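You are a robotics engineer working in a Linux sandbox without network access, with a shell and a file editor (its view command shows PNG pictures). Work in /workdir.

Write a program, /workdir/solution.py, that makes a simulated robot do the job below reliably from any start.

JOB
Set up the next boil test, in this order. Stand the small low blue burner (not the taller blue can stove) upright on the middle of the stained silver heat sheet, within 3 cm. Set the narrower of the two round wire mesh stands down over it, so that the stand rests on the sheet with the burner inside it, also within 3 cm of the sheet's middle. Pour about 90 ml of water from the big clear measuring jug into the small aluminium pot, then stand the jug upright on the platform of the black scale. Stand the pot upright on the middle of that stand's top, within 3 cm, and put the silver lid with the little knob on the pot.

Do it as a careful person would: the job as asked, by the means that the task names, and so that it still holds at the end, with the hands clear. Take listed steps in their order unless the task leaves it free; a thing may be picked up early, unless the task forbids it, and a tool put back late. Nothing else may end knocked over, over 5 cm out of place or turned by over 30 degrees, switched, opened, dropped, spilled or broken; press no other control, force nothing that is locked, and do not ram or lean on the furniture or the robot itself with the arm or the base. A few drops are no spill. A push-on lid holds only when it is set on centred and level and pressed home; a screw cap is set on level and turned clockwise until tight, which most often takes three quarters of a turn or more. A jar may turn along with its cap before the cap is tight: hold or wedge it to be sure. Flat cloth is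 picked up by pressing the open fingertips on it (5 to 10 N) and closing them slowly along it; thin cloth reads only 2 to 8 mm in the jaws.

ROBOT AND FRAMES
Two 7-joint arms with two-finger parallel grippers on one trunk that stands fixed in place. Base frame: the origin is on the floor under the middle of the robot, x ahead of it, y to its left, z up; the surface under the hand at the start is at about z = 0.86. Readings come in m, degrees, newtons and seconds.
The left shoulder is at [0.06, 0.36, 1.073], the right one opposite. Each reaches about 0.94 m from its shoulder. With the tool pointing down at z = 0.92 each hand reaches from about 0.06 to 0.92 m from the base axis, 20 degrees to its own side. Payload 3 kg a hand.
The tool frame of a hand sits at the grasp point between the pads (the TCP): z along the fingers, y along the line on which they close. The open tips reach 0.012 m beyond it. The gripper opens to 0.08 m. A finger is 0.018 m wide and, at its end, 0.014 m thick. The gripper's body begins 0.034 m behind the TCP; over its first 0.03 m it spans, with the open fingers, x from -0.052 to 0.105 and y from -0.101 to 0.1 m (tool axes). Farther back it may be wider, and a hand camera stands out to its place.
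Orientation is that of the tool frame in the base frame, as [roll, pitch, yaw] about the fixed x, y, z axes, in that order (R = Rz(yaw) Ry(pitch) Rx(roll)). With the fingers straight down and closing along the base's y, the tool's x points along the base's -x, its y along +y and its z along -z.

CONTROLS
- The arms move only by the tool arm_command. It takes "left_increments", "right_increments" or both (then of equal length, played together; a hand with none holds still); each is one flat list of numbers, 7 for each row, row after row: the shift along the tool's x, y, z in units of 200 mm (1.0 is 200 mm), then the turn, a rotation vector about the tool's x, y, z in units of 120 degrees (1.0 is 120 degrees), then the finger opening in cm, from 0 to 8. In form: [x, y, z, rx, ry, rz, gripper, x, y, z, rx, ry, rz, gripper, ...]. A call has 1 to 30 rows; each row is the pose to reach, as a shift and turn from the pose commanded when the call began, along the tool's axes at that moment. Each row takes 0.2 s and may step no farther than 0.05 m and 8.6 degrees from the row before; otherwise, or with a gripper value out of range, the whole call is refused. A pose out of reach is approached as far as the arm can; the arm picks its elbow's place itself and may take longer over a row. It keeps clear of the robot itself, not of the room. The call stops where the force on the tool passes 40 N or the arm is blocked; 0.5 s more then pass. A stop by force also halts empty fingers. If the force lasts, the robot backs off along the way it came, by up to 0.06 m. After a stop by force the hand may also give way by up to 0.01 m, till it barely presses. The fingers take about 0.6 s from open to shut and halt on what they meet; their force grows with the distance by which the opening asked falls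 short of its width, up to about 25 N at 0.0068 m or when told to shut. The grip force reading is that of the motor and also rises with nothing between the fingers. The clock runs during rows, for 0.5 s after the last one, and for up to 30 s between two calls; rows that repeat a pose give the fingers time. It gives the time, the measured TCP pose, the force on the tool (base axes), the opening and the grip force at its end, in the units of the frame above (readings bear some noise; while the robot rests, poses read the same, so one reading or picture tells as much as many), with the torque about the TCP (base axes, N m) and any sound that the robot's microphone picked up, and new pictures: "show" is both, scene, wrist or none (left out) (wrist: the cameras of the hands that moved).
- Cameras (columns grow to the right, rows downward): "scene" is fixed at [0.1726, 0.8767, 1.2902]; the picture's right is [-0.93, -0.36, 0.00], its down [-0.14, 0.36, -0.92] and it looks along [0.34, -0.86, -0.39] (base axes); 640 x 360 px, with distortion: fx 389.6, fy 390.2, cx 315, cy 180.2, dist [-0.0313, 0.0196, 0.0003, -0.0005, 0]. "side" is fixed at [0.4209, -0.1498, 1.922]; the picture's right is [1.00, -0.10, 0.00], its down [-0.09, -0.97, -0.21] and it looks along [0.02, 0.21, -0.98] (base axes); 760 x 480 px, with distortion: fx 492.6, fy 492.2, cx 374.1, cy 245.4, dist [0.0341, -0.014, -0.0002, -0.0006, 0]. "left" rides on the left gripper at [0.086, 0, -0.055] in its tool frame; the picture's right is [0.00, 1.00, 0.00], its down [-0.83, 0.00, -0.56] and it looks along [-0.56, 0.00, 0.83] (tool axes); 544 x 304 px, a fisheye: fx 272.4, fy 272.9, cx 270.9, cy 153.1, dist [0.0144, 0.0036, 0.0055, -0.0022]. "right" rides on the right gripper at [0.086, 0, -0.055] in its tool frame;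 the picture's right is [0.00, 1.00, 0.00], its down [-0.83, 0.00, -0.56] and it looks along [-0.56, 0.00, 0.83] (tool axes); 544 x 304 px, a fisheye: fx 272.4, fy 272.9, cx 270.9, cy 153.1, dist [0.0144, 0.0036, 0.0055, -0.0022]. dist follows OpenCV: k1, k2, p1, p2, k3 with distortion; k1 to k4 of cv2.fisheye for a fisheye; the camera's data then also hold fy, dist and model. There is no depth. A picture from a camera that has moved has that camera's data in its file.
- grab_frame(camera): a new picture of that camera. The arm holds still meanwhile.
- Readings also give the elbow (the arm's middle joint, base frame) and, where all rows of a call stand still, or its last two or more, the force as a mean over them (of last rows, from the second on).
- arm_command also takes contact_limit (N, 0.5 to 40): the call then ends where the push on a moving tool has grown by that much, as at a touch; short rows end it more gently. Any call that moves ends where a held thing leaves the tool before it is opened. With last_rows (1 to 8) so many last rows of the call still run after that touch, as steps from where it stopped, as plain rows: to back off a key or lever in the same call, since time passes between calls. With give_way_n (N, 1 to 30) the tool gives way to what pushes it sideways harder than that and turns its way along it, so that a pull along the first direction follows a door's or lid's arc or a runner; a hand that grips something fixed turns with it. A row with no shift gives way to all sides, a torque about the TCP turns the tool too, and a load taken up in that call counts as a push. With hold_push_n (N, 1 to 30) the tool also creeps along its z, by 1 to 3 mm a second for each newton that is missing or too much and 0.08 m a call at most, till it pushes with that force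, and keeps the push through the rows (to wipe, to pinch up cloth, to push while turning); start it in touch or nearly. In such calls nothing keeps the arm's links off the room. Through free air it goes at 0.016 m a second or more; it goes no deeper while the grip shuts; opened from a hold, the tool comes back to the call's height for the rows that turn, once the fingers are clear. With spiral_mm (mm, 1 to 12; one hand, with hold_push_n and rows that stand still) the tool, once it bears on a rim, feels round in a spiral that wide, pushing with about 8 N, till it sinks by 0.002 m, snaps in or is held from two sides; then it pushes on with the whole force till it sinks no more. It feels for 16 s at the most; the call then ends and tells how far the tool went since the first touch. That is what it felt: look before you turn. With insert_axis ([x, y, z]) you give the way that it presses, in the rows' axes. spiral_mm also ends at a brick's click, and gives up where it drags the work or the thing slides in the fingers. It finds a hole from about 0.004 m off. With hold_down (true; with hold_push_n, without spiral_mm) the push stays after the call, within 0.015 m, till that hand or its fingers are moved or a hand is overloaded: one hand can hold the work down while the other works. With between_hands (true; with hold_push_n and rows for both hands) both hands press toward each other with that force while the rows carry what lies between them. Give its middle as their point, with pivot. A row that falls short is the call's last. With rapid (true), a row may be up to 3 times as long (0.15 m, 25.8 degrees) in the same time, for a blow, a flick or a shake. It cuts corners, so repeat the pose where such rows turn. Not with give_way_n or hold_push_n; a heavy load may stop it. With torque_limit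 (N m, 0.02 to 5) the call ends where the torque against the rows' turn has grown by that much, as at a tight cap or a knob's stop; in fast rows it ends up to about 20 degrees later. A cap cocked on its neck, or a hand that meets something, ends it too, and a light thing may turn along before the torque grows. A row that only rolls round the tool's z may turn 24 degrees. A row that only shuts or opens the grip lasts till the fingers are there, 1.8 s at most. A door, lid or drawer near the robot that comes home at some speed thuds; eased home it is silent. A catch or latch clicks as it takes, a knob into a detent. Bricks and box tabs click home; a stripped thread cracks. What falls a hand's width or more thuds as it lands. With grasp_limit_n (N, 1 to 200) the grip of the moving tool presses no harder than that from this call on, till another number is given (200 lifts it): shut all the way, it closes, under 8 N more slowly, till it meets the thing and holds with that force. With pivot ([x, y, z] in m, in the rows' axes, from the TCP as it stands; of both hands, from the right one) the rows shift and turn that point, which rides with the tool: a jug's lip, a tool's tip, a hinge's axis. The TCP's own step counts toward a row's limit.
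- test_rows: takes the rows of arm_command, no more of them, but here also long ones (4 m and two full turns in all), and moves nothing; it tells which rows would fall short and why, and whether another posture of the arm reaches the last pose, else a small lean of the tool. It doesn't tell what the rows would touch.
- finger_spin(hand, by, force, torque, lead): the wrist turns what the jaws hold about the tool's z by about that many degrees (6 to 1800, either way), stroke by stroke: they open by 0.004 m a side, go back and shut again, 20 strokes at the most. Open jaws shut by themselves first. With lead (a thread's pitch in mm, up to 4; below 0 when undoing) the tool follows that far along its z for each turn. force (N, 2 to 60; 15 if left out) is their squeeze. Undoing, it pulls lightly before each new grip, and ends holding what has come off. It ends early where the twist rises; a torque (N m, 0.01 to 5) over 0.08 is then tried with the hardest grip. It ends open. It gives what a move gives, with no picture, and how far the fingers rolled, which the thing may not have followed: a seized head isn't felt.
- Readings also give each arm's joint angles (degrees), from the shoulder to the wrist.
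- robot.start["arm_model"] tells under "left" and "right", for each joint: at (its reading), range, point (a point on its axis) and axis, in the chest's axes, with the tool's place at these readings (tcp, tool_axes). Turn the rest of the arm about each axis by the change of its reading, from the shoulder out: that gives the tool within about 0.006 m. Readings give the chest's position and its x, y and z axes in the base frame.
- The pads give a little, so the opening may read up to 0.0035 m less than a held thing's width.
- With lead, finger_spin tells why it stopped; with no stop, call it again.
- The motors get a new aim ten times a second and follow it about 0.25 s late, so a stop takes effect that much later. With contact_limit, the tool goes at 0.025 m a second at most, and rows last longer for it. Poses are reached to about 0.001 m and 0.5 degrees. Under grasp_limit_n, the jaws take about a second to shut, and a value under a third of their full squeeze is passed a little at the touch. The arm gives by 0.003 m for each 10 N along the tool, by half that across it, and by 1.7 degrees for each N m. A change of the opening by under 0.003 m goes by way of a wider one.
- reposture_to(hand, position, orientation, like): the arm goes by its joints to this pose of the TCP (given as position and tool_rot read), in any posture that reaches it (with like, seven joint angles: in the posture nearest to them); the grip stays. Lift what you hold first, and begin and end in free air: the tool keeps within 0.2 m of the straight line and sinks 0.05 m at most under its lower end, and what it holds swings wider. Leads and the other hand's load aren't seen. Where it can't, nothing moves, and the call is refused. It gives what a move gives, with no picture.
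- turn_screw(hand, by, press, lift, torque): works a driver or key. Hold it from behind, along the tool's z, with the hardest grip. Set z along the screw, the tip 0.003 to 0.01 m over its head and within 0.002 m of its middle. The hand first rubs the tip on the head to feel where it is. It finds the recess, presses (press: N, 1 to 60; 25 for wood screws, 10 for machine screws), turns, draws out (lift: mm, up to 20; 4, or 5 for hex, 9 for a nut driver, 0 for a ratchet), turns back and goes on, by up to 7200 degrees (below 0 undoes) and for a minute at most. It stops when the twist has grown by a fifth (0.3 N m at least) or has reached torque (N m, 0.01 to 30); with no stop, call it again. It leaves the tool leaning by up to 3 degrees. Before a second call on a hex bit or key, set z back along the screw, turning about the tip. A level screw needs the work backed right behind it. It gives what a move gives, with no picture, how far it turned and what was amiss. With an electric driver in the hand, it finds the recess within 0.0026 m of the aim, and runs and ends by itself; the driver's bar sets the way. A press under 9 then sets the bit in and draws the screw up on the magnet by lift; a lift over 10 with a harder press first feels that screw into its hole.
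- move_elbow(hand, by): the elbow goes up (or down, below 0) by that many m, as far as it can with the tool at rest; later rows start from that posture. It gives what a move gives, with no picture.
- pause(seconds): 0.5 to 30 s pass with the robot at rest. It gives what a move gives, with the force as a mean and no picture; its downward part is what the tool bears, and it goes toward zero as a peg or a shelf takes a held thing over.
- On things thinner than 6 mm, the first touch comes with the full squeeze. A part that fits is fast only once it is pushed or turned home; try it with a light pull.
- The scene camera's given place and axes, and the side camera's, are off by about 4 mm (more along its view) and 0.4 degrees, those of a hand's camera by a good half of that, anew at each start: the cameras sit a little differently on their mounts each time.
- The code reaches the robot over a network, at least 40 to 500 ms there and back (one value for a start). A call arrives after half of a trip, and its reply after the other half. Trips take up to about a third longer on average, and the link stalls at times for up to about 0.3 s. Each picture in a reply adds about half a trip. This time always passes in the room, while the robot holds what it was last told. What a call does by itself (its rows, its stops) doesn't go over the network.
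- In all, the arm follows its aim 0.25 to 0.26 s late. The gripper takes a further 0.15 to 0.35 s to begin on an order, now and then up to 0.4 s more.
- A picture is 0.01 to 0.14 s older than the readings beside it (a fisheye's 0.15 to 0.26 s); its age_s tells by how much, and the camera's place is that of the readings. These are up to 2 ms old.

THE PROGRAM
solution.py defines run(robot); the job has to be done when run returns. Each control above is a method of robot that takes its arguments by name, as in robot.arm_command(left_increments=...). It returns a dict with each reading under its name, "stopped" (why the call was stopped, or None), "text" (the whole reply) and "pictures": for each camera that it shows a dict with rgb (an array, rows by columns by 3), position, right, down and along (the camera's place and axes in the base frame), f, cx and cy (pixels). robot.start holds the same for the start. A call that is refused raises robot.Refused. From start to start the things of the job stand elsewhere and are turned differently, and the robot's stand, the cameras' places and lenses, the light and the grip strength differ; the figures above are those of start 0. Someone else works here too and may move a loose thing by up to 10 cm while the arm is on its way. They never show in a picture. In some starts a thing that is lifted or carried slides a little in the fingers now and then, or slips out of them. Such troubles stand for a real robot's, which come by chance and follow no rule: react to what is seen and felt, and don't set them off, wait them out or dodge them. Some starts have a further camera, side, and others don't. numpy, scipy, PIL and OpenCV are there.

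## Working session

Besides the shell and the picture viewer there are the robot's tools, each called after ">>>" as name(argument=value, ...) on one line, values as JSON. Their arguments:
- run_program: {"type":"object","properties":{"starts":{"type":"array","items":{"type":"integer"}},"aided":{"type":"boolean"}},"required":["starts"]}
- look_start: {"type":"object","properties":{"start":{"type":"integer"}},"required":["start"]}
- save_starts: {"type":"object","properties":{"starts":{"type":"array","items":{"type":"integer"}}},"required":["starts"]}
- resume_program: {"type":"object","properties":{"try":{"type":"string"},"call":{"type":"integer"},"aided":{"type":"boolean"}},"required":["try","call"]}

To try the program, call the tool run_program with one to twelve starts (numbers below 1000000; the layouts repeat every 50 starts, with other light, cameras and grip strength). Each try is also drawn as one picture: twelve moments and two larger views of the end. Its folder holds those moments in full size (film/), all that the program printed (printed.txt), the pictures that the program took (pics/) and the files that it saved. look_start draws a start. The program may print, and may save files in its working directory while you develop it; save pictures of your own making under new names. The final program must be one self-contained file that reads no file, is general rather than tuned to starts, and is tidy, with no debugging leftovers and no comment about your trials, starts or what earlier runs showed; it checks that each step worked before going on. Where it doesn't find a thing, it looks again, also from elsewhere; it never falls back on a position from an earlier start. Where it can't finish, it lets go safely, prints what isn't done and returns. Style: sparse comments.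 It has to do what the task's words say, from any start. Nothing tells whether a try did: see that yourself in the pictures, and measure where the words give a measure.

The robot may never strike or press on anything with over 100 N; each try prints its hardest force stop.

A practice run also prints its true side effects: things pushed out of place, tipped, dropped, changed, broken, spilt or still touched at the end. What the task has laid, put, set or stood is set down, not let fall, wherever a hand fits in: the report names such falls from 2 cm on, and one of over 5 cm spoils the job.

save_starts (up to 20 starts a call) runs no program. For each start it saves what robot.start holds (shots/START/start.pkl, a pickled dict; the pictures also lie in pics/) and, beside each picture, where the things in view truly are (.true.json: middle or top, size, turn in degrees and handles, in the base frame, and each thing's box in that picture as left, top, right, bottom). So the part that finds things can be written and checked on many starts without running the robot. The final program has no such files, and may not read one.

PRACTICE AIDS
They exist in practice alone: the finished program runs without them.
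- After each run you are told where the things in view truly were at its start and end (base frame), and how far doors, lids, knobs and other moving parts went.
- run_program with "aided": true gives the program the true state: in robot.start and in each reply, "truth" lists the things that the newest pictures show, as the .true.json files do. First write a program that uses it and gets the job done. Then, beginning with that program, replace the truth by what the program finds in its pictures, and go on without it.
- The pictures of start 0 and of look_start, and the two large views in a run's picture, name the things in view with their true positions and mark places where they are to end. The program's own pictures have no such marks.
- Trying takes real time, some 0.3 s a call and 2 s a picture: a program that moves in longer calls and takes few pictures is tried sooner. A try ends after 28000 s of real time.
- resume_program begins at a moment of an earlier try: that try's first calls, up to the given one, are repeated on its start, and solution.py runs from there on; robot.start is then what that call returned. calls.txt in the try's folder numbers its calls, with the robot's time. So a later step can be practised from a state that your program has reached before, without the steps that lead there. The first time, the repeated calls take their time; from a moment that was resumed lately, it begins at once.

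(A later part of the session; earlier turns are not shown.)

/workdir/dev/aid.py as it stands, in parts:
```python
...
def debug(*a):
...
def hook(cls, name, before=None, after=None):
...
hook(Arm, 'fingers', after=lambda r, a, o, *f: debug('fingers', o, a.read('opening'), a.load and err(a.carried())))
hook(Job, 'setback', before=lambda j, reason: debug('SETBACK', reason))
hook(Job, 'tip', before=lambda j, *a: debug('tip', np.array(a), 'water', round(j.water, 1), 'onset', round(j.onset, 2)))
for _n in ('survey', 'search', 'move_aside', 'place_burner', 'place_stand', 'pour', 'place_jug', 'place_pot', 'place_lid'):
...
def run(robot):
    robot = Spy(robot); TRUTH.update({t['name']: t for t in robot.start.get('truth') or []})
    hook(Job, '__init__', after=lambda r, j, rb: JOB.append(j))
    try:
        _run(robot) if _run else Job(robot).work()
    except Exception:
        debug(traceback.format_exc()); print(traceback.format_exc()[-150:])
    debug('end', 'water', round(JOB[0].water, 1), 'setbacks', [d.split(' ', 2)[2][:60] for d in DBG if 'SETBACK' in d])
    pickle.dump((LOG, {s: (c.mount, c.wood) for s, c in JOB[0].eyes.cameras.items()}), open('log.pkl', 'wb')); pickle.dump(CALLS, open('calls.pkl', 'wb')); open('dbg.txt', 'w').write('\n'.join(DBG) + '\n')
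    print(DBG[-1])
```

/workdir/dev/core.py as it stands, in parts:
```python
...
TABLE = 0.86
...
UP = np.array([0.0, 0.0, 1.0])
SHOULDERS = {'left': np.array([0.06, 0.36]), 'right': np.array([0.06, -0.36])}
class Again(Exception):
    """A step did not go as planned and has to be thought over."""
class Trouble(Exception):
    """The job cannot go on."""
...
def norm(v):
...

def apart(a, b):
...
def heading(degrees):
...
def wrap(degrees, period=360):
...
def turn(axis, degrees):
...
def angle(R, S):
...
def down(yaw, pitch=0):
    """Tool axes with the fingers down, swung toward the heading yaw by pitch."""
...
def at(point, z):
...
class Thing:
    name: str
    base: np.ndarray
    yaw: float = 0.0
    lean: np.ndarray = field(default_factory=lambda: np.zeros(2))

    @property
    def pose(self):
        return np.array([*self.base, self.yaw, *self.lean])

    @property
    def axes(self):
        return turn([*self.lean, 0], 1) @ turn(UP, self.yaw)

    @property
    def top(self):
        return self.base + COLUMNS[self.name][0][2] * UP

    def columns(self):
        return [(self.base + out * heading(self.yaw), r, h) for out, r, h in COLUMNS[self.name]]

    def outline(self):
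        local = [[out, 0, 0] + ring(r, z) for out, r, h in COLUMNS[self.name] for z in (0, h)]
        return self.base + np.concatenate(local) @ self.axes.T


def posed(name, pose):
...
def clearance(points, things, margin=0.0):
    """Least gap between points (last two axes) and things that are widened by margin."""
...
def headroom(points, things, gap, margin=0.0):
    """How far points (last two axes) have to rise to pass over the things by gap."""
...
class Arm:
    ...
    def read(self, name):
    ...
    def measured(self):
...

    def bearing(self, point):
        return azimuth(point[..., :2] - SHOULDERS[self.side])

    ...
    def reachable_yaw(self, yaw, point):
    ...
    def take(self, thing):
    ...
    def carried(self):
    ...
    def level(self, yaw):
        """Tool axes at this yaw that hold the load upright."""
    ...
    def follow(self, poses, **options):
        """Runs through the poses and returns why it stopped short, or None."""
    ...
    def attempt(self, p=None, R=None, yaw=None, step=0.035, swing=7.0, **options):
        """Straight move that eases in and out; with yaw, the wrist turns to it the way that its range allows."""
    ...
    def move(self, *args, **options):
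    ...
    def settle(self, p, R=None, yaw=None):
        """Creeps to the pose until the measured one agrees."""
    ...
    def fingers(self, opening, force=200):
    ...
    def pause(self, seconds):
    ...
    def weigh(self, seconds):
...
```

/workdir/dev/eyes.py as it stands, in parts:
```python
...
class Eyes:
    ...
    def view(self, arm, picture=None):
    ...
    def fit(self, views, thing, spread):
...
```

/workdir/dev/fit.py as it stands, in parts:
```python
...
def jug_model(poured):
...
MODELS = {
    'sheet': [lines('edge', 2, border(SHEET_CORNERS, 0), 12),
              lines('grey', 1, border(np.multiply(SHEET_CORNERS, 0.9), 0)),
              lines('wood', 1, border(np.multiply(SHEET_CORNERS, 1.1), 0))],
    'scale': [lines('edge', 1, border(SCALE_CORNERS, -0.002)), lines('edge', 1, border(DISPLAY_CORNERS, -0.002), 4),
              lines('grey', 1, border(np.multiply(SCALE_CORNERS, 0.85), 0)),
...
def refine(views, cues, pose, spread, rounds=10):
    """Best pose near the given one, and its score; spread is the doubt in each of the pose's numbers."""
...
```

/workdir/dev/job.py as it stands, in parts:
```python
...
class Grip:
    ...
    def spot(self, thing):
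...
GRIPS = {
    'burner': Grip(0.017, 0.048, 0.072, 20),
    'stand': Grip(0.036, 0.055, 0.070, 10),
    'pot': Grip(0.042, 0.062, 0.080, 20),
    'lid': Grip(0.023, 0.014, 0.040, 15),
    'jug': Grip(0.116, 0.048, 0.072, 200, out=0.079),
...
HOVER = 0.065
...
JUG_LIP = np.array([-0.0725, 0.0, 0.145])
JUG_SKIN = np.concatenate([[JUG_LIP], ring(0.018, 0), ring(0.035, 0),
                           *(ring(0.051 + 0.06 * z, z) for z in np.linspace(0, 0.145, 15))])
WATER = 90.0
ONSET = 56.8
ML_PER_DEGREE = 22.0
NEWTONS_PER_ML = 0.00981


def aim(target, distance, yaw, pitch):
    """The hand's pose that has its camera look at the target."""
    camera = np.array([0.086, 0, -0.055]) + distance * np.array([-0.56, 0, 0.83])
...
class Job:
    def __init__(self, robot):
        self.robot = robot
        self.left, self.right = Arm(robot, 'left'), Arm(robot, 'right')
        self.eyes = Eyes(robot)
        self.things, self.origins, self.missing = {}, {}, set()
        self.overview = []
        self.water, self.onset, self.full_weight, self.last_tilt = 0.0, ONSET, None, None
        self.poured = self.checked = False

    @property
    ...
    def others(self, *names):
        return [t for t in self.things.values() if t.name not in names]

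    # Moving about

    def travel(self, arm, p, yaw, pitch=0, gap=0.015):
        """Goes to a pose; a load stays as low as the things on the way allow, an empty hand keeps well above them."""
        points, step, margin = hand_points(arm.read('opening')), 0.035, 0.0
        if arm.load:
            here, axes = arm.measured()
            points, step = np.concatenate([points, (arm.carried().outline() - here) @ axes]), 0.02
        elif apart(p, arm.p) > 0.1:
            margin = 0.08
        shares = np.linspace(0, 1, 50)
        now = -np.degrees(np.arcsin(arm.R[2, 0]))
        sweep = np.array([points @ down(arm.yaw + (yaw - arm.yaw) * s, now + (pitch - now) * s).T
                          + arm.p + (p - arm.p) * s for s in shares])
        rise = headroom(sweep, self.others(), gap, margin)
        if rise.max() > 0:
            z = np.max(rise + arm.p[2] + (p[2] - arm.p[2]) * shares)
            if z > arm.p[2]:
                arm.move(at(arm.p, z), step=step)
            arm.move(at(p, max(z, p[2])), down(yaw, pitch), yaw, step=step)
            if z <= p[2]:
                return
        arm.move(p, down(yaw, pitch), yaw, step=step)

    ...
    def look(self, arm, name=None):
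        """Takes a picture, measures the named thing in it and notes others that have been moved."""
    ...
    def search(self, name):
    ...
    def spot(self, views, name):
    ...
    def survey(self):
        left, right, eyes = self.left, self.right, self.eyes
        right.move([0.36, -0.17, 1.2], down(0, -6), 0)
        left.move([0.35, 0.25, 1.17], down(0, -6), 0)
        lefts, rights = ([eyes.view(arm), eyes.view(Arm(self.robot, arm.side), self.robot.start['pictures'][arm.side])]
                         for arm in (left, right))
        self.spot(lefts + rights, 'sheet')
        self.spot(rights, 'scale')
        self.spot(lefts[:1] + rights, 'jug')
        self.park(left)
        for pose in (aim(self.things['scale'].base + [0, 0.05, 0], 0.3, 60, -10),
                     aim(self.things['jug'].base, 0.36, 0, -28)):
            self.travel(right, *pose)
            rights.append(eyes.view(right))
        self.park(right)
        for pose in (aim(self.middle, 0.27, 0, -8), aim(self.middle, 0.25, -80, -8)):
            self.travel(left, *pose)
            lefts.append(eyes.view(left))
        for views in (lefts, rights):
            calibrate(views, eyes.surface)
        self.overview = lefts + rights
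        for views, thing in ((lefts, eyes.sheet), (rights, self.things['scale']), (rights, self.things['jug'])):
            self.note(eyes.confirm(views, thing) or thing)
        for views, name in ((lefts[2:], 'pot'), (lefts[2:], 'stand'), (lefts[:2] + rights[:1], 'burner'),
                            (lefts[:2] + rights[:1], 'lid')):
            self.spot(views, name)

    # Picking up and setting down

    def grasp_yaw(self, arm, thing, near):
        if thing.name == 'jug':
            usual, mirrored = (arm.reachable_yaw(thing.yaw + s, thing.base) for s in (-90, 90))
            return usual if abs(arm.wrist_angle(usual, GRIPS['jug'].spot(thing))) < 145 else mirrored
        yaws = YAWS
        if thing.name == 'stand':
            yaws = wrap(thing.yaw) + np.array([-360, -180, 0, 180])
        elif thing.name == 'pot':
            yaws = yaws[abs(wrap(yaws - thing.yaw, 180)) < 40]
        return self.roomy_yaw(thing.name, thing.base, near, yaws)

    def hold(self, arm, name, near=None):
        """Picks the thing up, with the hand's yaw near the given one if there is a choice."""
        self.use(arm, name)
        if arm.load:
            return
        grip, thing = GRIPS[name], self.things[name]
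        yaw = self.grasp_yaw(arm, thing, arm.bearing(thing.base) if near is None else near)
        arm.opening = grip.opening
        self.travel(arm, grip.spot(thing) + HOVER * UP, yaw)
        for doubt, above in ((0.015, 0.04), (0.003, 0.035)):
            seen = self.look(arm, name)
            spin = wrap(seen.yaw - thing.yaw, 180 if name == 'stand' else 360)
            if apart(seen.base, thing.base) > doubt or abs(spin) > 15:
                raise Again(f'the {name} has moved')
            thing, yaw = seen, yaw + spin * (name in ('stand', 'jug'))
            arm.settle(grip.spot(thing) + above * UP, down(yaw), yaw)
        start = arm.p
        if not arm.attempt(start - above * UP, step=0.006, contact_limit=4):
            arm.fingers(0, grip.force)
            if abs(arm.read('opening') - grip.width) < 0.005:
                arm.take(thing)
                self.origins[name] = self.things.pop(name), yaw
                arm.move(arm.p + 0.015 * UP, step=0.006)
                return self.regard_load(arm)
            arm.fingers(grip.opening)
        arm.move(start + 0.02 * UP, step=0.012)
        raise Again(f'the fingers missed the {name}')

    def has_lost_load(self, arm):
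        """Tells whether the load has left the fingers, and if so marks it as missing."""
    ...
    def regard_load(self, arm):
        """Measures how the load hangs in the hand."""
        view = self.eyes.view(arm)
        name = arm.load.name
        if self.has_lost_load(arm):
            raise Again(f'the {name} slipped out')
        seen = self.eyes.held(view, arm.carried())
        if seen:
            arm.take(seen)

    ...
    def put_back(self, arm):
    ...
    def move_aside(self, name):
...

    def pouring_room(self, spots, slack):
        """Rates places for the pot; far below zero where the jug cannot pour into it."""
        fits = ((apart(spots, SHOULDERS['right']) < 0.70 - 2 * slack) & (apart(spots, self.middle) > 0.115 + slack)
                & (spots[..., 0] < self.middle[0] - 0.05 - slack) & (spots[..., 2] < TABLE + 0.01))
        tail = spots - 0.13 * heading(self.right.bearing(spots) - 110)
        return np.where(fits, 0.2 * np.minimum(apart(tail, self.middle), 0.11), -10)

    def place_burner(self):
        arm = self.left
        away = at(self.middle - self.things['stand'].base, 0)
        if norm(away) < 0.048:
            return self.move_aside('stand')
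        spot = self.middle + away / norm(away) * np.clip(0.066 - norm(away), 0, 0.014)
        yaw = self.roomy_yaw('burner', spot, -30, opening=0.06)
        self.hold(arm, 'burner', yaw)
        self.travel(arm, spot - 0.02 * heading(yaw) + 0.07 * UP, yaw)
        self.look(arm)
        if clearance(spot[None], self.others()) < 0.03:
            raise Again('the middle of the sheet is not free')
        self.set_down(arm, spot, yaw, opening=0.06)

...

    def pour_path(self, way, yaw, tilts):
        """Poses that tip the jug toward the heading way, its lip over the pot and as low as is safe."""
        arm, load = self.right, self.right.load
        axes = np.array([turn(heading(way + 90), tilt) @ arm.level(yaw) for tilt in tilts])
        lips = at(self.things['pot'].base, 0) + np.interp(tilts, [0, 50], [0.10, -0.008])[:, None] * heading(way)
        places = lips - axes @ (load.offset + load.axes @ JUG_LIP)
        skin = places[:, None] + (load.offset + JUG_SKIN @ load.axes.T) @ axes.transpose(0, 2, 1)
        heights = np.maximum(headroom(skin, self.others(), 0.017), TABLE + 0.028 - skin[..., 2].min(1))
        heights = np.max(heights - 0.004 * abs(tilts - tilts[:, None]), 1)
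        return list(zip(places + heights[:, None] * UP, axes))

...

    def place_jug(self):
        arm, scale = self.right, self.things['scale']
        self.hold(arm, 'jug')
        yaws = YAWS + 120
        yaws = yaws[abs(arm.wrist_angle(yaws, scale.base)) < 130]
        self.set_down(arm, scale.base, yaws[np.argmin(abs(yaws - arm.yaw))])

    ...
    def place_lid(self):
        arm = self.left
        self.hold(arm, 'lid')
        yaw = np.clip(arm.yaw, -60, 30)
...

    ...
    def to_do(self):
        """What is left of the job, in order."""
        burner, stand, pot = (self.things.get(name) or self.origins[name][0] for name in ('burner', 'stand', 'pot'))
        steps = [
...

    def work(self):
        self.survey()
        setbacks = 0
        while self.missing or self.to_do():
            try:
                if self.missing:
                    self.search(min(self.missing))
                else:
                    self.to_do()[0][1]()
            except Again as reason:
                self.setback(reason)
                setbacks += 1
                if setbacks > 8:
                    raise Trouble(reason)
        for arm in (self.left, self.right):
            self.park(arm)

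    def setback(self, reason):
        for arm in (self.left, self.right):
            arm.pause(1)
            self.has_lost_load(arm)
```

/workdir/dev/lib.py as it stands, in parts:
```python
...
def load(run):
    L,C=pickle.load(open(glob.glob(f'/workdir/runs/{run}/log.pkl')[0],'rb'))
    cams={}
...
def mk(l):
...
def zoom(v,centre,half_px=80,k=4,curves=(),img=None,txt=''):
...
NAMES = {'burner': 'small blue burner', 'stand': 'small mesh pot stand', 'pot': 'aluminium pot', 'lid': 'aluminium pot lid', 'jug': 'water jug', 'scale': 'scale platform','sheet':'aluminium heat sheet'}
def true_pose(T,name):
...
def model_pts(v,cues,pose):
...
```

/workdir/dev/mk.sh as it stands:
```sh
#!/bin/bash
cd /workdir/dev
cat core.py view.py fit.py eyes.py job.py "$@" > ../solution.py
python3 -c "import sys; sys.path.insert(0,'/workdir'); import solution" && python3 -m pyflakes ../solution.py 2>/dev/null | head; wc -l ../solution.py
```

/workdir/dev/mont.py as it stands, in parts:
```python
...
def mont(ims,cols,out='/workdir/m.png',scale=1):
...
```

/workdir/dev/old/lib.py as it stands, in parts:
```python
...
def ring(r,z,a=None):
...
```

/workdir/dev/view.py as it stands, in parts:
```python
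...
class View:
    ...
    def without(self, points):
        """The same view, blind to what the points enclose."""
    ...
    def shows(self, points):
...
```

```bash
cd /workdir/dev; cat > p2.py <<'E'
from lib import *
ims=[]
for r in ['015_start35','015_start24','015_start22','014_start1','014_start0']:
    L=load(r); n=0
    for i,l in enumerate(L):
        if l['cam']=='right' and 'pot' in l['things'] and n<3:
            v=mk(l); tp=true_pose(l['truth'],'pot'); t=posed('pot',tp)
            if v.shows(t.outline())<0.7: continue
            jp=posed('jug',true_pose(l['truth'],'jug'))
            w=v.without(jp.base+np.concatenate([ring(.051,0),ring(.058,.1)]))
            c=1-w.shows(t.base+ring(.032,.058))
            if c<0.6: continue
            n+=1
            p,s=refine([v],MODELS['pot'],tp+[.002,.002,0,0,0,0],[.003,.003,0,0,0,0])
            off=[refine([v],MODELS['pot'],tp+[dx,dy,0,0,0,0],[.003,.003,0,0,0,0])[1] for dx,dy in((.03,0),(0,.03),(-.03,0),(0,-.03),(.06,.06),(-.06,.06))]
            print(r,i,l['tag'],f'{c:.2f} {s:.2f}',(p-tp)[:2]*1000,np.array(off))
            ims.append(zoom(v,t.top,50,3,model_pts(v,MODELS['pot'],p)[:1],txt=f'{r} {i}'))
mont(ims,5)
E
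python3 p2.py
```

```text
015_start35 27 regard_load<hold<pour 0.96 0.53 [2.42 0.44] [0.29 0.53 0.26 0.53 0.16 0.26]
```

View /workdir/m.png

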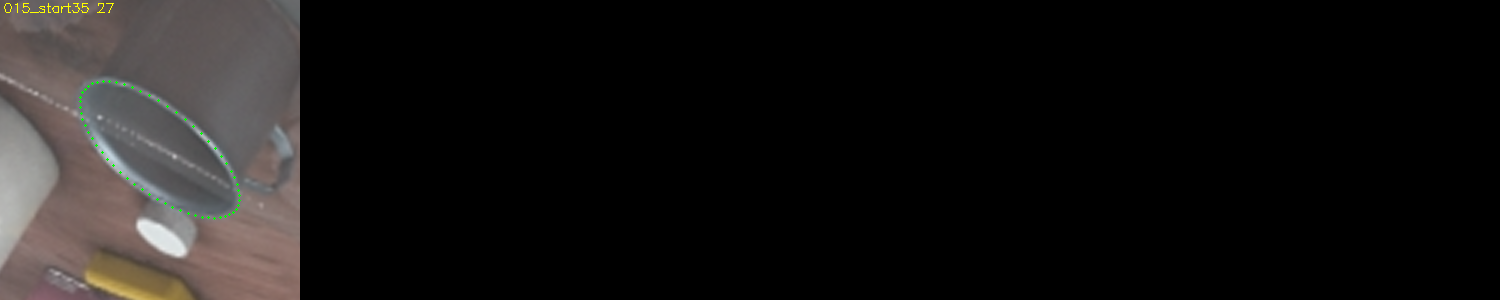

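```bash
cd /workdir/dev; sed -n '/== place_burner/,$p' ../runs/015_start26/dbg.txt | head -12 | cut -c1-330; cat > p3.py <<'E'
from lib import *
C=pickle.load(open(f'/workdir/runs/015_start26/calls.pkl','rb'))
for i,(k,kw,r) in enumerate(C):
    if k=='arm_command' and r['time']>90 and 'left_increments' in kw: print(i,round(r['time']),r['left_position'],r['left_tool_rot'],r['left_joint angles'],r['left_elbow'],r['stopped'])
print(C[-3][2]['text'][:400])
S=pickle.load(open(sorted(glob.glob('/workdir/shots/*/start.pkl'))[0],'rb'))
m=S['arm_model']['left']
print(m)
E
python3 p3.py | tail -22 | cut -c1-1500; ls ../shots | tr '\n' ' '
```

```text
115/266 == place_burner
123/276 REACH time: 122.7 left_position: [0.2845, 0.3101, 0.9706] left_tool_rot: [179.9, -0.1, -164.9] left_wrist_force: [-0.6, 0.6, 0.1] left_moment: [0.02, -0.02, 0.05] left_opening: 0.0717 left_finger_force: 0.0
123/276 SETBACK the left arm stopped: fell short
126/280 == place_burner
127/281 REACH time: 127.3 left_position: [0.2846, 0.3105, 0.9708] left_tool_rot: [179.9, -0.1, -164.9] left_wrist_force: [-0.2, -0.1, -0.9] left_moment: [0.0, 0.02, -0.01] left_opening: 0.0717 left_finger_force: 0.
127/281 SETBACK the left arm stopped: fell short
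131/287 == place_burner
132/288 REACH time: 131.9 left_position: [0.2846, 0.3104, 0.9708] left_tool_rot: [179.9, -0.1, -164.9] left_wrist_force: [-0.2, 0.2, 0.1] left_moment: [-0.02, 0.0, 0.02] left_opening: 0.0717 left_finger_force: 0.0 
132/288 SETBACK the left arm stopped: fell short
136/293 == place_burner
136/294 REACH time: 136.5 left_position: [0.2846, 0.3105, 0.9708] left_tool_rot: [179.9, -0.1, -164.9] left_wrist_force: [0.1, -1.2, -0.5] left_moment: [-0.02, 0.01, -0.01] left_opening: 0.0717 left_finger_force: 0
136/294 SETBACK the left arm stopped: fell short
44 118 [0.5746, 0.0617, 1.0324] [179.9, 0.0, -180.0] [23.6, 10.2, 6.8, 111.4, -1.4, 58.6, 31.1] [0.1804, 0.2939, 1.3714] None
45 121 [0.2854, 0.3117, 1.0318] [180.0, -0.1, -164.8] [14.1, -63.9, -2.1, 172.9, -1.9, 71.0, 29.0] [-0.1795, 0.4248, 1.2877] None
46 123 [0.2845, 0.3101, 0.9706] [179.9, -0.1, -164.9] [68.3, -98.5, -61.9, 173.8, -62.7, 101.5, 77.8] [0.0101, 0.6842, 1.0661] None
49 127 [0.2846, 0.3105, 0.9708] [179.9, -0.1, -164.9] [68.3, -98.4, -61.8, 173.7, -62.7, 101.5, 77.8] [0.0101, 0.6842, 1.0661] None
52 132 [0.2846, 0.3104, 0.9708] [179.9, -0.1, -164.9] [68.3, -98.4, -61.8, 173.7, -62.7, 101.5, 77.8] [0.0101, 0.6842, 1.0661] None
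55 136 [0.2846, 0.3105, 0.9708] [179.9, -0.1, -164.9] [68.3, -98.4, -61.8, 173.7, -62.7, 101.5, 77.8] [0.0101, 0.6842, 1.0661] None
58 141 [0.2846, 0.3104, 0.9708] [179.9, -0.1, -164.9] [68.3, -98.4, -61.8, 173.7, -62.7, 101.5, 77.8] [0.0101, 0.6842, 1.0661] None
61 146 [0.2846, 0.3105, 0.9708] [179.9, -0.1, -164.9] [68.3, -98.4, -61.8, 173.7, -62.7, 101.5, 77.8] [0.0101, 0.6842, 1.0661] None
64 150 [0.2846, 0.3105, 0.9708] [179.9, -0.1, -164.9] [68.3, -98.4, -61.8, 173.7, -62.7, 101.5, 77.8] [0.0101, 0.6842, 1.0661] None
67 155 [0.2846, 0.3104, 0.9708] [179.9, -0.1, -164.9] [68.3, -98.4, -61.8, 173.7, -62.7, 101.5, 77.8] [0.0101, 0.6842, 1.0661] None
70 159 [0.2846, 0.3104, 0.9708] [179.9, -0.1, -164.9] [68.3, -98.4, -61.8, 173.7, -62.7, 101.5, 77.8] [0.0101, 0.6842, 1.0661] None
time: 159.4
left_position: [0.2846, 0.3104, 0.9708]
left_tool_rot: [179.9, -0.1, -164.9]
left_wrist_force: [-0.7, 0.2, -0.2]
left_moment: [-0.03, -0.01, 0.0]
left_opening: 0.0717
left_finger_force: 0.0
left_joint angles: [68.3, -98.4, -61.8, 173.7, -62.7, 101.5, 77.8]
left_elbow: [0.0101, 0.6842, 1.0661]
left hand out of reach, approached as far as the arm can: row 1 (row 1: the arm would meet the
{'at': [3.47, -19.44, 5.47, 119.3, 1.84, 80.07, 8.3], 'range': [[-164.0, 164.0], [-99.0, 99.0], [-164.0, 164.0], [6.0, 174.0], [-164.0, 164.0], [-33.0, 179.0], [-209.0, 119.0]], 'point': [[0.06, 0.36, 0.0], [0.06, 0.36, 0.0], [-0.045, 0.3664, 0.298], [0.0319, 0.3538, 0.3253], [0.4198, 0.2944, 0.3403], [0.4198, 0.2944, 0.3403], [0.5069, 0.2817, 0.2332]], 'axis': [[0.0, 0.0, -1.0], [0.0606, 0.9982, 0.0], [0.3322, -0.0202, -0.943], [0.1501, 0.9882, 0.0317], [-0.9746, 0.1425, 0.1726], [0.1447, 0.9895, 0.0], [0.0001, 0.0, 1.0]], 'slides': [False, False, False, False, False, False, False], 'tcp': [0.5069, 0.2817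, 0.1332], 'tool_axes': [[-1.0, 0.0003, 0.0001], [0.0003, 1.0, 0.0], [-0.0001, 0.0, -1.0]]}
0 1 10 11 12 13 14 15 16 17 18 19 2 20 21 22 23 24 25 26 27 28 29 3 30 31 32 33 34 35 36 37 38 39 4 5 6 7 8 9 
```

```bash
cd /workdir/dev; cat > p4.py <<'E'
from lib import *
import json
rows=[]
for s in range(40):
    T={}
    for f in glob.glob(f'/workdir/shots/{s}/pics/*.true.json'):
        d=json.load(open(f)); d=d if isinstance(d,list) else d.get('things',d)
        for t in d: T[t['name']]=t
    try: P={n:true_pose(T,n) for n in NAMES if NAMES[n] in T}
    except Exception as e: print(s,e); continue
    g=lambda n,side: apart(P[n],SHOULDERS[side]) if n in P else np.nan
    j=P['jug']; spot=j[:3]+0.079*heading(j[3])
    sh=P['sheet'][:2]
    rows.append([s,g('burner','left'),g('lid','left'),apart(spot,SHOULDERS['right']),apart(spot,SHOULDERS['left']),g('sheet','left'),g('scale','right'),*(P['burner'][:2]-sh if 'burner' in P else [np.nan]*2),*(P['lid'][:2]-sh if 'lid' in P else [np.nan]*2),*(j[:2]-sh),*sh])
A=np.array(rows)
print('burnerL lidL jugR jugL sheetL scaleR | burner rel, lid rel, jug rel, sheet')
print(np.nanmin(A,0)[1:]); print(np.nanmax(A,0)[1:])
for c in (1,2,3):
    o=np.argsort(A[:,c]); o=o[~np.isnan(A[o,c])]; print(c,[(int(A[i,0]),round(A[i,c],3)) for i in o[:5]],[(int(A[i,0]),round(A[i,c],3)) for i in o[-4:]], np.isnan(A[:,c]).sum())
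o=np.argsort(A[:,6]); print([(int(A[i,0]),round(A[i,6],3)) for i in o[:4]])
o=np.argsort(-A[:,5]); print([(int(A[i,0]),round(A[i,5],3)) for i in o[:4]])
E
python3 p4.py | sed 's/np.float64//g'
```

```text
burnerL lidL jugR jugL sheetL scaleR | burner rel, lid rel, jug rel, sheet
[ 0.23  0.26  0.34  0.42  0.6   0.35 -0.36 -0.16 -0.35 -0.11 -0.32 -0.31  0.59  0.08]
[ 0.53  0.54  0.68  0.73  0.72  0.52 -0.17  0.18 -0.17  0.31 -0.17 -0.13  0.74  0.24]
1 [(26, (0.23)), (5, (0.284)), (22, (0.299)), (21, (0.306)), (23, (0.313))] [(18, (0.508)), (19, (0.517)), (34, (0.53)), (25, (0.53))] 0
2 [(24, (0.258)), (20, (0.292)), (39, (0.307)), (29, (0.313)), (0, (0.326))] [(7, (0.472)), (37, (0.495)), (4, (0.52)), (16, (0.54))] 0
3 [(31, (0.339)), (20, (0.356)), (22, (0.383)), (33, (0.385)), (9, (0.395))] [(1, (0.581)), (0, (0.592)), (28, (0.603)), (35, (0.682))] 0
[(22, (0.352)), (9, (0.404)), (20, (0.412)), (10, (0.412))]
[(7, (0.721)), (17, (0.721)), (4, (0.707)), (1, (0.707))]
```

```bash
cd /workdir/dev; cp job.py old/job_015.py; cp core.py old/core_015.py; python3 - <<'E'
import re
s=open('job.py').read()
def sub(a,b,n=1):
    global s
    assert s.count(a)>=1,a
    s=s.replace(a,b) if n==0 else s.replace(a,b,n)
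def cut(a,b,new):
    global s
    i=s.index(a); j=s.index(b,i) if b else len(s)
    s=s[:i]+new+s[j:]
sub('''WATER = 90.0
ONSET = 56.8
ML_PER_DEGREE = 22.0
NEWTONS_PER_ML = 0.00981
''','''WATER = 90.0
ML_PER_DEGREE = 22.0
NEWTONS_PER_ML = 0.00981

# Tilts of the jug: where its weight stops twisting it in the fingers, where it starts to run, and its sag in them
BALANCE, BRIM, SAG = 46.0, 58.5, 3.0
TILTS = np.concatenate([np.linspace(0, BALANCE, 21), np.arange(BALANCE + 0.4, 55, 0.4), np.arange(55, 72, 0.2)])
''')
sub('''        self.water, self.onset, self.full_weight, self.last_tilt = 0.0, ONSET, None, None
        self.poured = self.checked = False
''','''        self.water, self.brim, self.full_weight = 0.0, BRIM, None
        self.surveyed = self.poured = False
''')
sub('''        return [t for t in self.things.values() if t.name not in names]
''','''        return [t for t in self.things.values() if t.name not in names]

    def last_stood(self, name):
        return self.things.get(name) or self.origins[name][0]
''')
sub('''        now = -np.degrees(np.arcsin(arm.R[2, 0]))
        sweep = np.array([points @ down(arm.yaw + (yaw - arm.yaw) * s, now + (pitch - now) * s).T
''','''        sweep = np.array([points @ down(arm.yaw + (yaw - arm.yaw) * s, arm.pitch + (pitch - arm.pitch) * s).T
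''')
sub('''            self.spot(views, name)

    # Picking''','''            self.spot(views, name)
        self.surveyed = True

    # Picking''')
sub('''    def grasp_yaw(self, arm, thing, near):
''','''    def slant(self, name):
        """Pitch of the hand that keeps the wrist clear of the shoulder when a thing stands very near it."""
        reach = apart(self.last_stood(name).base, SHOULDERS['left'])
        return -min(260 * (0.31 - reach), 30) if reach < 0.29 and name in ('burner', 'lid') else 0

    def grasp_yaw(self, arm, thing, near):
''')
sub('''            yaws = yaws[abs(wrap(yaws - thing.yaw, 180)) < 40]
''','''            yaws = yaws[abs(wrap(yaws - thing.yaw, 180)) < 40]
        elif self.slant(thing.name):
            yaws = yaws[abs(yaws - arm.bearing(thing.base)) < 25]
''')
sub('''        grip, thing = GRIPS[name], self.things[name]
''','''        grip, thing, pitch = GRIPS[name], self.things[name], self.slant(name)
''')
sub('''grip.spot(thing) + HOVER * UP, yaw)''','''grip.spot(thing) + HOVER * UP, yaw, pitch)''')
sub('''arm.settle(grip.spot(thing) + above * UP, down(yaw), yaw)''','''arm.settle(grip.spot(thing) + above * UP, down(yaw, pitch), yaw)''')
sub('''        name = arm.load.name
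        self.travel(arm, base - down(yaw) @ arm.load.offset + (above + 0.005) * UP, yaw, gap=0.01)
''','''        name, pitch = arm.load.name, arm.pitch
        self.travel(arm, base - down(yaw, pitch) @ arm.load.offset + (above + 0.005) * UP, yaw, pitch, gap=0.01)
''')
sub('''    def pouring_room(self''','''    def fetch(self, name, near=None):
        """Takes a thing with the fingers straight down, if need be after setting it farther out."""
        if self.slant(name):
            self.move_aside(name)
        self.hold(self.left, name, near)

    def pouring_room(self''')
sub("self.hold(arm, 'burner', yaw)","self.fetch('burner', yaw)")
sub("self.hold(arm, 'lid')","self.fetch('lid')")
cut('    def pour_path(self','    def place_jug(self','''    def pour_path(self, way, yaw):
        """A pose for each of the tilts toward the heading way: above the pot at first, then low with the lip over it."""
        arm, load, pot = self.right, self.right.load, self.things['pot']
        axes = np.array([turn(heading(way + 90), tilt) @ arm.level(yaw) for tilt in TILTS])
        raised = np.interp(TILTS, [BALANCE, BALANCE + 6], [1, 0])
        lips = at(pot.base, 0) + np.outer(0.12 * raised - 0.008, heading(way)) - np.outer(0.04 * raised, heading(yaw))
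        places = lips - axes @ (load.offset + load.axes @ JUG_LIP)
        skin = places[:, None] + (load.offset + JUG_SKIN @ load.axes.T) @ axes.transpose(0, 2, 1)
        floor = TABLE + 0.028 + 0.06 * raised
        heights = np.maximum(headroom(skin, self.others(), 0.017), floor - skin[..., 2].min(1))
        rows = np.arange(len(TILTS))
        heights = np.max(heights - 0.005 * abs(rows - rows[:, None]), 1)
        return list(zip(places + heights[:, None] * UP, axes))

    def tip(self, path, tilt):
        """Moves along the path to this tilt and returns the one measured."""
        arm = self.right
        start, end = np.argmin([angle(R, arm.R) for _, R in path]), np.argmin(abs(TILTS - tilt))
        stopped = arm.follow(path[start:end + 1] or path[end:start + 1][::-1])
        if stopped:
            raise Again(f'the pour was cut short: {stopped}')
        return angle(path[0][1], arm.measured()[1])

    def splash(self, path, amount):
        goal = self.brim + amount / ML_PER_DEGREE
        for tilt in np.arange(goal - 0.5, goal + 1, 0.2):
            self.brim = self.tip(path, tilt)
            if self.brim > goal - 0.1:
                break
        self.right.pause(2)
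        self.tip(path, BALANCE)

    def gauge(self):
        """Weighs the jug to learn how much has left it; the nearer the mark, the longer."""
        arm = self.right
        weights = [arm.weigh(30)]
        if self.full_weight is None:
            self.full_weight = np.mean(weights + [arm.weigh(30), arm.weigh(30)])
            return
        if self.full_weight - weights[0] > 0.2 * WATER * NEWTONS_PER_ML:
            weights.append(arm.weigh(30))
        if arm.read('opening') < 0.004:
            raise Again('the jug slipped out')
        self.water = max(self.full_weight - np.mean(weights), 0) / NEWTONS_PER_ML
        self.eyes.models['jug'] = jug_model(self.water)

    def glimpse_pot(self):
        """The pot as it shows through the jug, and how clearly."""
        return self.eyes.fit([self.eyes.view(self.right)], self.things['pot'], [0.002, 0.002, 0, 0, 0, 0])

    def measure_out(self, path):
        """Pours by splashes, each reckoned from the weight after the last; between them the jug stays in balance."""
        self.brim -= SAG
        self.tip(path, BALANCE)
        first, clear = self.glimpse_pot()
        for _ in range(8):
            self.gauge()
            self.poured = self.water > WATER - 6
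            if self.poured:
                return
            seen, still = self.glimpse_pot()
            if apart(seen.base, first.base) > 0.006 or still < 0.75 * clear:
                raise Again('the pot has moved')
            self.splash(path, WATER - self.water if self.water > 0.25 * WATER else 0.6 * WATER)
        raise Trouble('the jug gives too little water')

    def pour(self):
        arm = self.right
        self.hold(arm, 'jug')
        pot = self.things['pot']
        way = arm.bearing(pot.base) - 110
        yaw = arm.reachable_yaw(way + 180 - (arm.carried().yaw - arm.yaw), pot.base)
        self.travel(arm, pot.base + 0.215 * UP - 0.06 * heading(yaw) + 0.012 * heading(way), yaw)
        self.regard_load(arm)
        if apart(self.look(arm, 'pot').base, pot.base) > 0.006:
            raise Again('the pot has moved')
        path = self.pour_path(way, yaw)
        arm.move(*path[0], step=0.02)
        try:
            self.measure_out(path)
        finally:
            self.tip(path, 0)

''')
sub('''(self.things.get(name) or self.origins[name][0] for name in ('burner', 'stand', 'pot'))''','''map(self.last_stood, ('burner', 'stand', 'pot'))''')
cut('    def work(self)',None,'''    def work(self):
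        for _ in range(30):
            try:
                if not self.surveyed:
                    self.survey()
                elif self.missing:
                    self.search(min(self.missing))
                elif self.to_do():
                    self.to_do()[0][1]()
                else:
                    return
            except Again as reason:
                self.recover(reason)
        raise Trouble('too many attempts failed')

    def recover(self, reason):
        print(f'Trying again: {reason}')
        for arm in (self.left, self.right):
            arm.pause(1)
            self.has_lost_load(arm)

    def let_go(self, arm):
        """Stands the load back where it came from, or else straight below."""
        try:
            self.put_back(arm)
        except Again:
            if arm.load:
                arm.attempt(arm.p + (TABLE - 0.01 - arm.carried().base[2]) * UP, step=0.004, contact_limit=2)
                arm.fingers(GRIPS[arm.load.name].opening)
                arm.load = None
                arm.attempt(arm.p + HOVER * UP, step=0.012)

    def withdraw(self):
        for action in (self.let_go, self.park):
            for arm in (self.left, self.right):
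                try:
                    action(arm)
                except (Again, self.robot.Refused) as reason:
                    print(f'The {arm.side} arm could not withdraw: {reason}')

    def report(self):
        undone = [label for label, _ in self.to_do()] if self.surveyed else ['all steps']
        undone += [f'finding the {name} again' for name in sorted(self.missing)]
        print('Not done: ' + '; '.join(undone) if undone else 'The boil test is set up.')
        print(f'Water poured, by weight: {self.water:.0f} ml')


def run(robot):
    job = Job(robot)
    try:
        job.work()
    except (Trouble, Again, robot.Refused) as reason:
        print(f'Stopped: {reason}')
    job.withdraw()
    job.report()
''')
open('job.py','w').write(s)
s=open('core.py').read()
sub('''    def bearing(self, point):''','''    @property
    def pitch(self):
        return -np.degrees(np.arcsin(self.R[2, 0]))

    def bearing(self, point):''')
open('core.py','w').write(s)
s=open('aid.py').read()
sub("hook(Job, 'setback'","hook(Job, 'recover'")
sub("""hook(Job, 'tip', before=lambda j, *a: debug('tip', np.array(a), 'water', round(j.water, 1), 'onset', round(j.onset, 2)))""",
"""hook(Job, 'splash', before=lambda j, p, a: debug('splash', round(a, 1), 'from', round(j.brim, 2)), after=lambda r, j, p, a: debug('splashed to', round(j.brim, 2)))""")
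sub("""    print(DBG[-1])""","""    print(DBG[-1][:300])""")
open('aid.py','w').write(s)
E
./mk.sh aid.py; grep -E "lid" ../runs/015_start{22,24,35}/dbg.txt | tail -n 100 | awk -F: '{a[$1]=$0} END{for(k in a) print a[k]}' | cut -c1-200
cat > p5.py <<'E'
from lib import *
L=load('015_start35'); l=L[29]
class Rb: start={**l['state'],'pictures':{}}
j=Job(Rb); j.things={n:posed(n,p) for n,p in l['things'].items()}; arm=j.right
arm.take(posed('jug',l['load'][1])); pot=j.things['pot']; way=arm.bearing(pot.base)-110
yaw=arm.reachable_yaw(way+180-(arm.carried().yaw-arm.yaw),pot.base)
P=j.pour_path(way,yaw); print(pot.base,arm.p)
for i in list(range(0,21,5))+list(range(22,44,3))+list(range(44,len(P),15)):
    p,R=P[i]; lip=p+R@(arm.load.offset+arm.load.axes@JUG_LIP); sk=p+(arm.load.offset+JUG_SKIN@arm.load.axes.T)@R.T
    print(f'{TILTS[i]:.1f}',p*1000,'lip',(lip-pot.top)*1000,'low',round(sk[:,2].min()*1000-860),'gap',round(float(clearance(sk,[pot]))*1000),'step',round(norm(p-P[i-1][0])*1000,1) if i else 0)
E
python3 p5.py
```

```text
1253 ../solution.py
../runs/015_start22/dbg.txt:583/1209   fit lid 0.70 shift [-0.9  0.1  0. ] err [0.9 0.2 0.5] tilt 3 
../runs/015_start35/dbg.txt:616/1312   fit lid 0.69 shift [0.8 0.2 0. ] err [ 1.4  0.7 -0.5] tilt 4 
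../runs/015_start24/dbg.txt:734/1592   fit lid 0.68 shift [0.2 0.9 0. ] err [ 0.5  0.8 -0.5] tilt 5 
[ 0.64 -0.05  0.86] [ 0.58 -0.07  1.08]
0.0 [ 595.86  -20.76 1065.91] lip [ -24.18 -116.31  174.  ] low 88 gap 29 step 0
11.5 [ 595.53  -18.36 1088.87] lip [ -24.18 -116.31  166.8 ] low 88 gap 30 step 4.2
23.0 [ 596.03  -21.97 1106.18] lip [ -24.18 -116.31  154.07] low 88 gap 29 step 3.2
34.5 [ 597.35  -31.44 1117.14] lip [ -24.18 -116.31  136.32] low 88 gap 29 step 2.9
46.0 [ 599.44  -46.38 1121.3 ] lip [ -24.18 -116.31  114.26] low 88 gap 29 step 3.4
46.8 [ 602.68  -31.05 1113.34] lip [-21.1  -99.75 104.59] low 80 gap 21 step 8.8
48.0 [ 607.56   -8.09 1105.17] lip [-16.49 -74.9   93.9 ] low 72 gap 19 step 8.9
49.2 [ 612.45   14.82 1092.65] lip [-11.87 -50.05  78.9 ] low 59 gap 20 step 8.8
50.4 [ 617.34   37.67 1080.09] lip [ -7.26 -25.21  63.9 ] low 47 gap 25 step 8.8
51.6 [ 622.24   60.48 1067.49] lip [-2.64 -0.36 48.9 ] low 35 gap 25 step 8.8
52.8 [ 624.07   66.67 1060.49] lip [-1.1   7.92 39.54] low 28 gap 25 step 0.7
54.0 [ 624.37   64.53 1060.1 ] lip [-1.1   7.92 36.83] low 28 gap 25 step 0.7
55.0 [ 624.62   62.71 1059.71] lip [-1.1   7.92 34.56] low 28 gap 23 step 0.4
55.2 [ 624.67   62.35 1059.63] lip [-1.1   7.92 34.1 ] low 28 gap 23 step 0.4
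58.2 [ 625.46   56.68 1058.12] lip [-1.1   7.92 27.14] low 28 gap 18 step 0.4
61.2 [ 626.29   50.74 1056.15] lip [-1.1   7.92 20.01] low 28 gap 18 step 0.4
64.2 [ 627.15   44.54 1058.28] lip [-1.1   7.92 17.32] low 33 gap 17 step 0.5
67.2 [ 628.05   38.09 1062.45] lip [-1.1   7.92 17.  ] low 40 gap 17 step 0.5
70.2 [ 628.98   31.43 1066.6 ] lip [-1.1   7.92 17.  ] low 47 gap 17 step 0.5
```

```bash
cd /workdir/dev; sed -i 's/floor = TABLE + 0.028 + 0.06 \* raised/floor = TABLE + 0.032 + 0.06 * raised/; s/headroom(skin, self.others(), 0.017)/headroom(skin, self.others(), 0.02)/' job.py; sed -n '/== place_lid/,$p' ../runs/015_start24/dbg.txt | cut -c1-150; cat > p6.py <<'E'
from lib import *
ims=[]
for r in ['015_start24','015_start35','015_start22']:
    L=load(r); l=L[-1]; v=mk(l); T=l['truth']
    print(r,[(n,T[NAMES[n]]['centre'],T[NAMES[n]].get('tilt'),T[NAMES[n]].get('foot_top_z')) for n in('stand','pot','lid')])
    ims.append(zoom(v,np.array(T[NAMES['lid']]['centre']),110,2.2))
print(L[0]['truth'][NAMES['lid']])
mont(ims,3)
E
python3 p6.py
```

```text
689/1509 == place_lid
695/1519 pic 46 look<hold<place_lid
695/1519   fit lid 0.81 shift [0.3 0.7 0. ] err [ 0.7 -0.4  0.5] tilt 0 
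699/1528 pic 47 look<hold<place_lid
699/1528   fit lid 0.80 shift [ 0.2 -0.1  0. ] err [ 0.9 -0.5  0.5] tilt 0 
709/1541 fingers 0 0.0149 None
712/1547 pic 48 regard_load<hold<place_lid
712/1547   fit lid 0.76 shift [-0.6 -0.2  1.1] err [ 0.1 -0.5  1.3] tilt 0 
712/1547   fit lid 0.76 shift [-0.  0.  0.] err [ 0.1 -0.4  1.3] tilt 0 [-0.6  0.2]
720/1563 pic 49 look<peek<place_lid
720/1563   fit pot 0.71 shift [-0.3  0.   0. ] err [-0.6  0.1  0.3] -6d tilt 0 
720/1563 set_down lid [638.3 177.9 956. ] -20
723/1571 pic 50 regard_load<set_down<g
723/1571   fit lid 0.69 shift [-0.3  0.3  0.3] err [0.  0.3 0.6] tilt 0 
723/1571   fit lid 0.69 shift [ 0.3 -0.  -0.1] err [0.3 0.3 0.5] tilt 0 [ 0.2 -0.6]
731/1586 fingers 0.04 0.0398 None
734/1592 pic 51 look<set_down<g
734/1592   fit lid 0.68 shift [0.2 0.9 0. ] err [ 0.5  0.8 -0.5] tilt 5 
738/1596 end water 100.9 setbacks []
015_start24 [('stand', [0.637, 0.177, 0.88], 0, [0.862, 0.898]), ('pot', [0.644, 0.177, 0.928], 0, [0.898, 0.957]), ('lid', [0.638, 0.178, 0.967], 5, [0.953, 0.981])]
015_start35 [('stand', [0.735, 0.228, 0.88], 0, [0.861, 0.898]), ('pot', [0.739, 0.226, 0.928], 0, [0.898, 0.957]), ('lid', [0.733, 0.227, 0.967], 4, [0.953, 0.98])]
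015_start22 [('stand', [0.584, 0.078, 0.88], 0, [0.862, 0.898]), ('pot', [0.589, 0.074, 0.928], 0, [0.898, 0.957]), ('lid', [0.584, 0.076, 0.966], 3, [0.953, 0.978])]
{'name': 'aluminium pot lid', 'centre': [0.398, 0.222, 0.87], 'size': [0.067, 0.067, 0.021], 'yaw': -179.0, 'tilt': 0, 'foot_top_z': [0.86, 0.881]}
```

View /workdir/m.png

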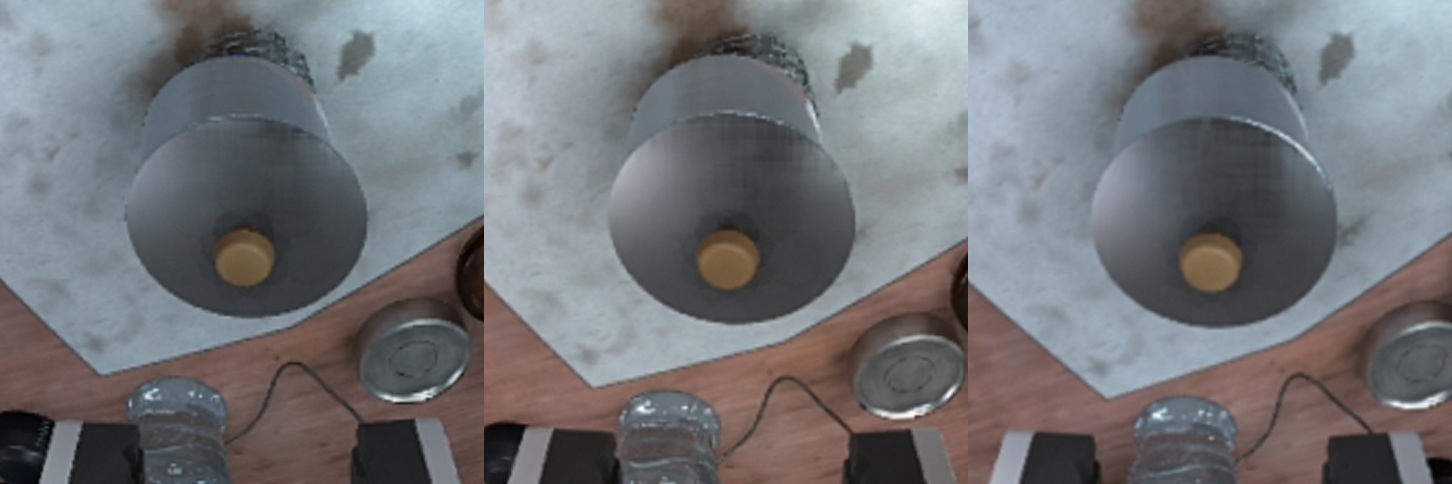

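```bash
cd /workdir/dev; cat > p7.py <<'E'
from lib import *
for d in sorted(glob.glob('/workdir/runs/*')):
    f=d+'/log.pkl'
    if not os.path.exists(f): continue
    try:
        X=pickle.load(open(f,'rb')); L=X[0] if isinstance(X,tuple) else X
        T=L[-1]['truth']; T=T if isinstance(T,dict) else {t['name']:t for t in T}
        t=T[NAMES['lid']]; p=T[NAMES['pot']]
        if t['centre'][2]>0.9: print(d[-11:],t['centre'],t['tilt'],t.get('foot_top_z'),'pot',true_pose(T,'pot')[:3]*1000,p['tilt'])
    except Exception as e: print(d[-11:],'err',repr(e)[:50])
E
python3 p7.py; cat > p8.py <<'E'
from lib import *
ims=[]
L=load('015_start24')
for i in (46,47,48,49,50):
    l=L[i]; v=mk(l); T=l['truth']
    ims.append(zoom(v,np.array(T[NAMES['lid']]['centre']),120,2))
mont(ims,3)
E
python3 p8.py
```

```text
/012_start1 [0.748, 0.2, 0.966] 4 [0.953, 0.98] pot [746.66 201.78 898.7 ] 0
015_start22 [0.584, 0.076, 0.966] 3 [0.953, 0.978] pot [585.41  78.05 898.7 ] 0
015_start24 [0.638, 0.178, 0.967] 5 [0.953, 0.981] pot [638.9 178.8 898.7] 0
015_start35 [0.733, 0.227, 0.967] 4 [0.953, 0.98] pot [733.87 227.71 898.7 ] 0
```

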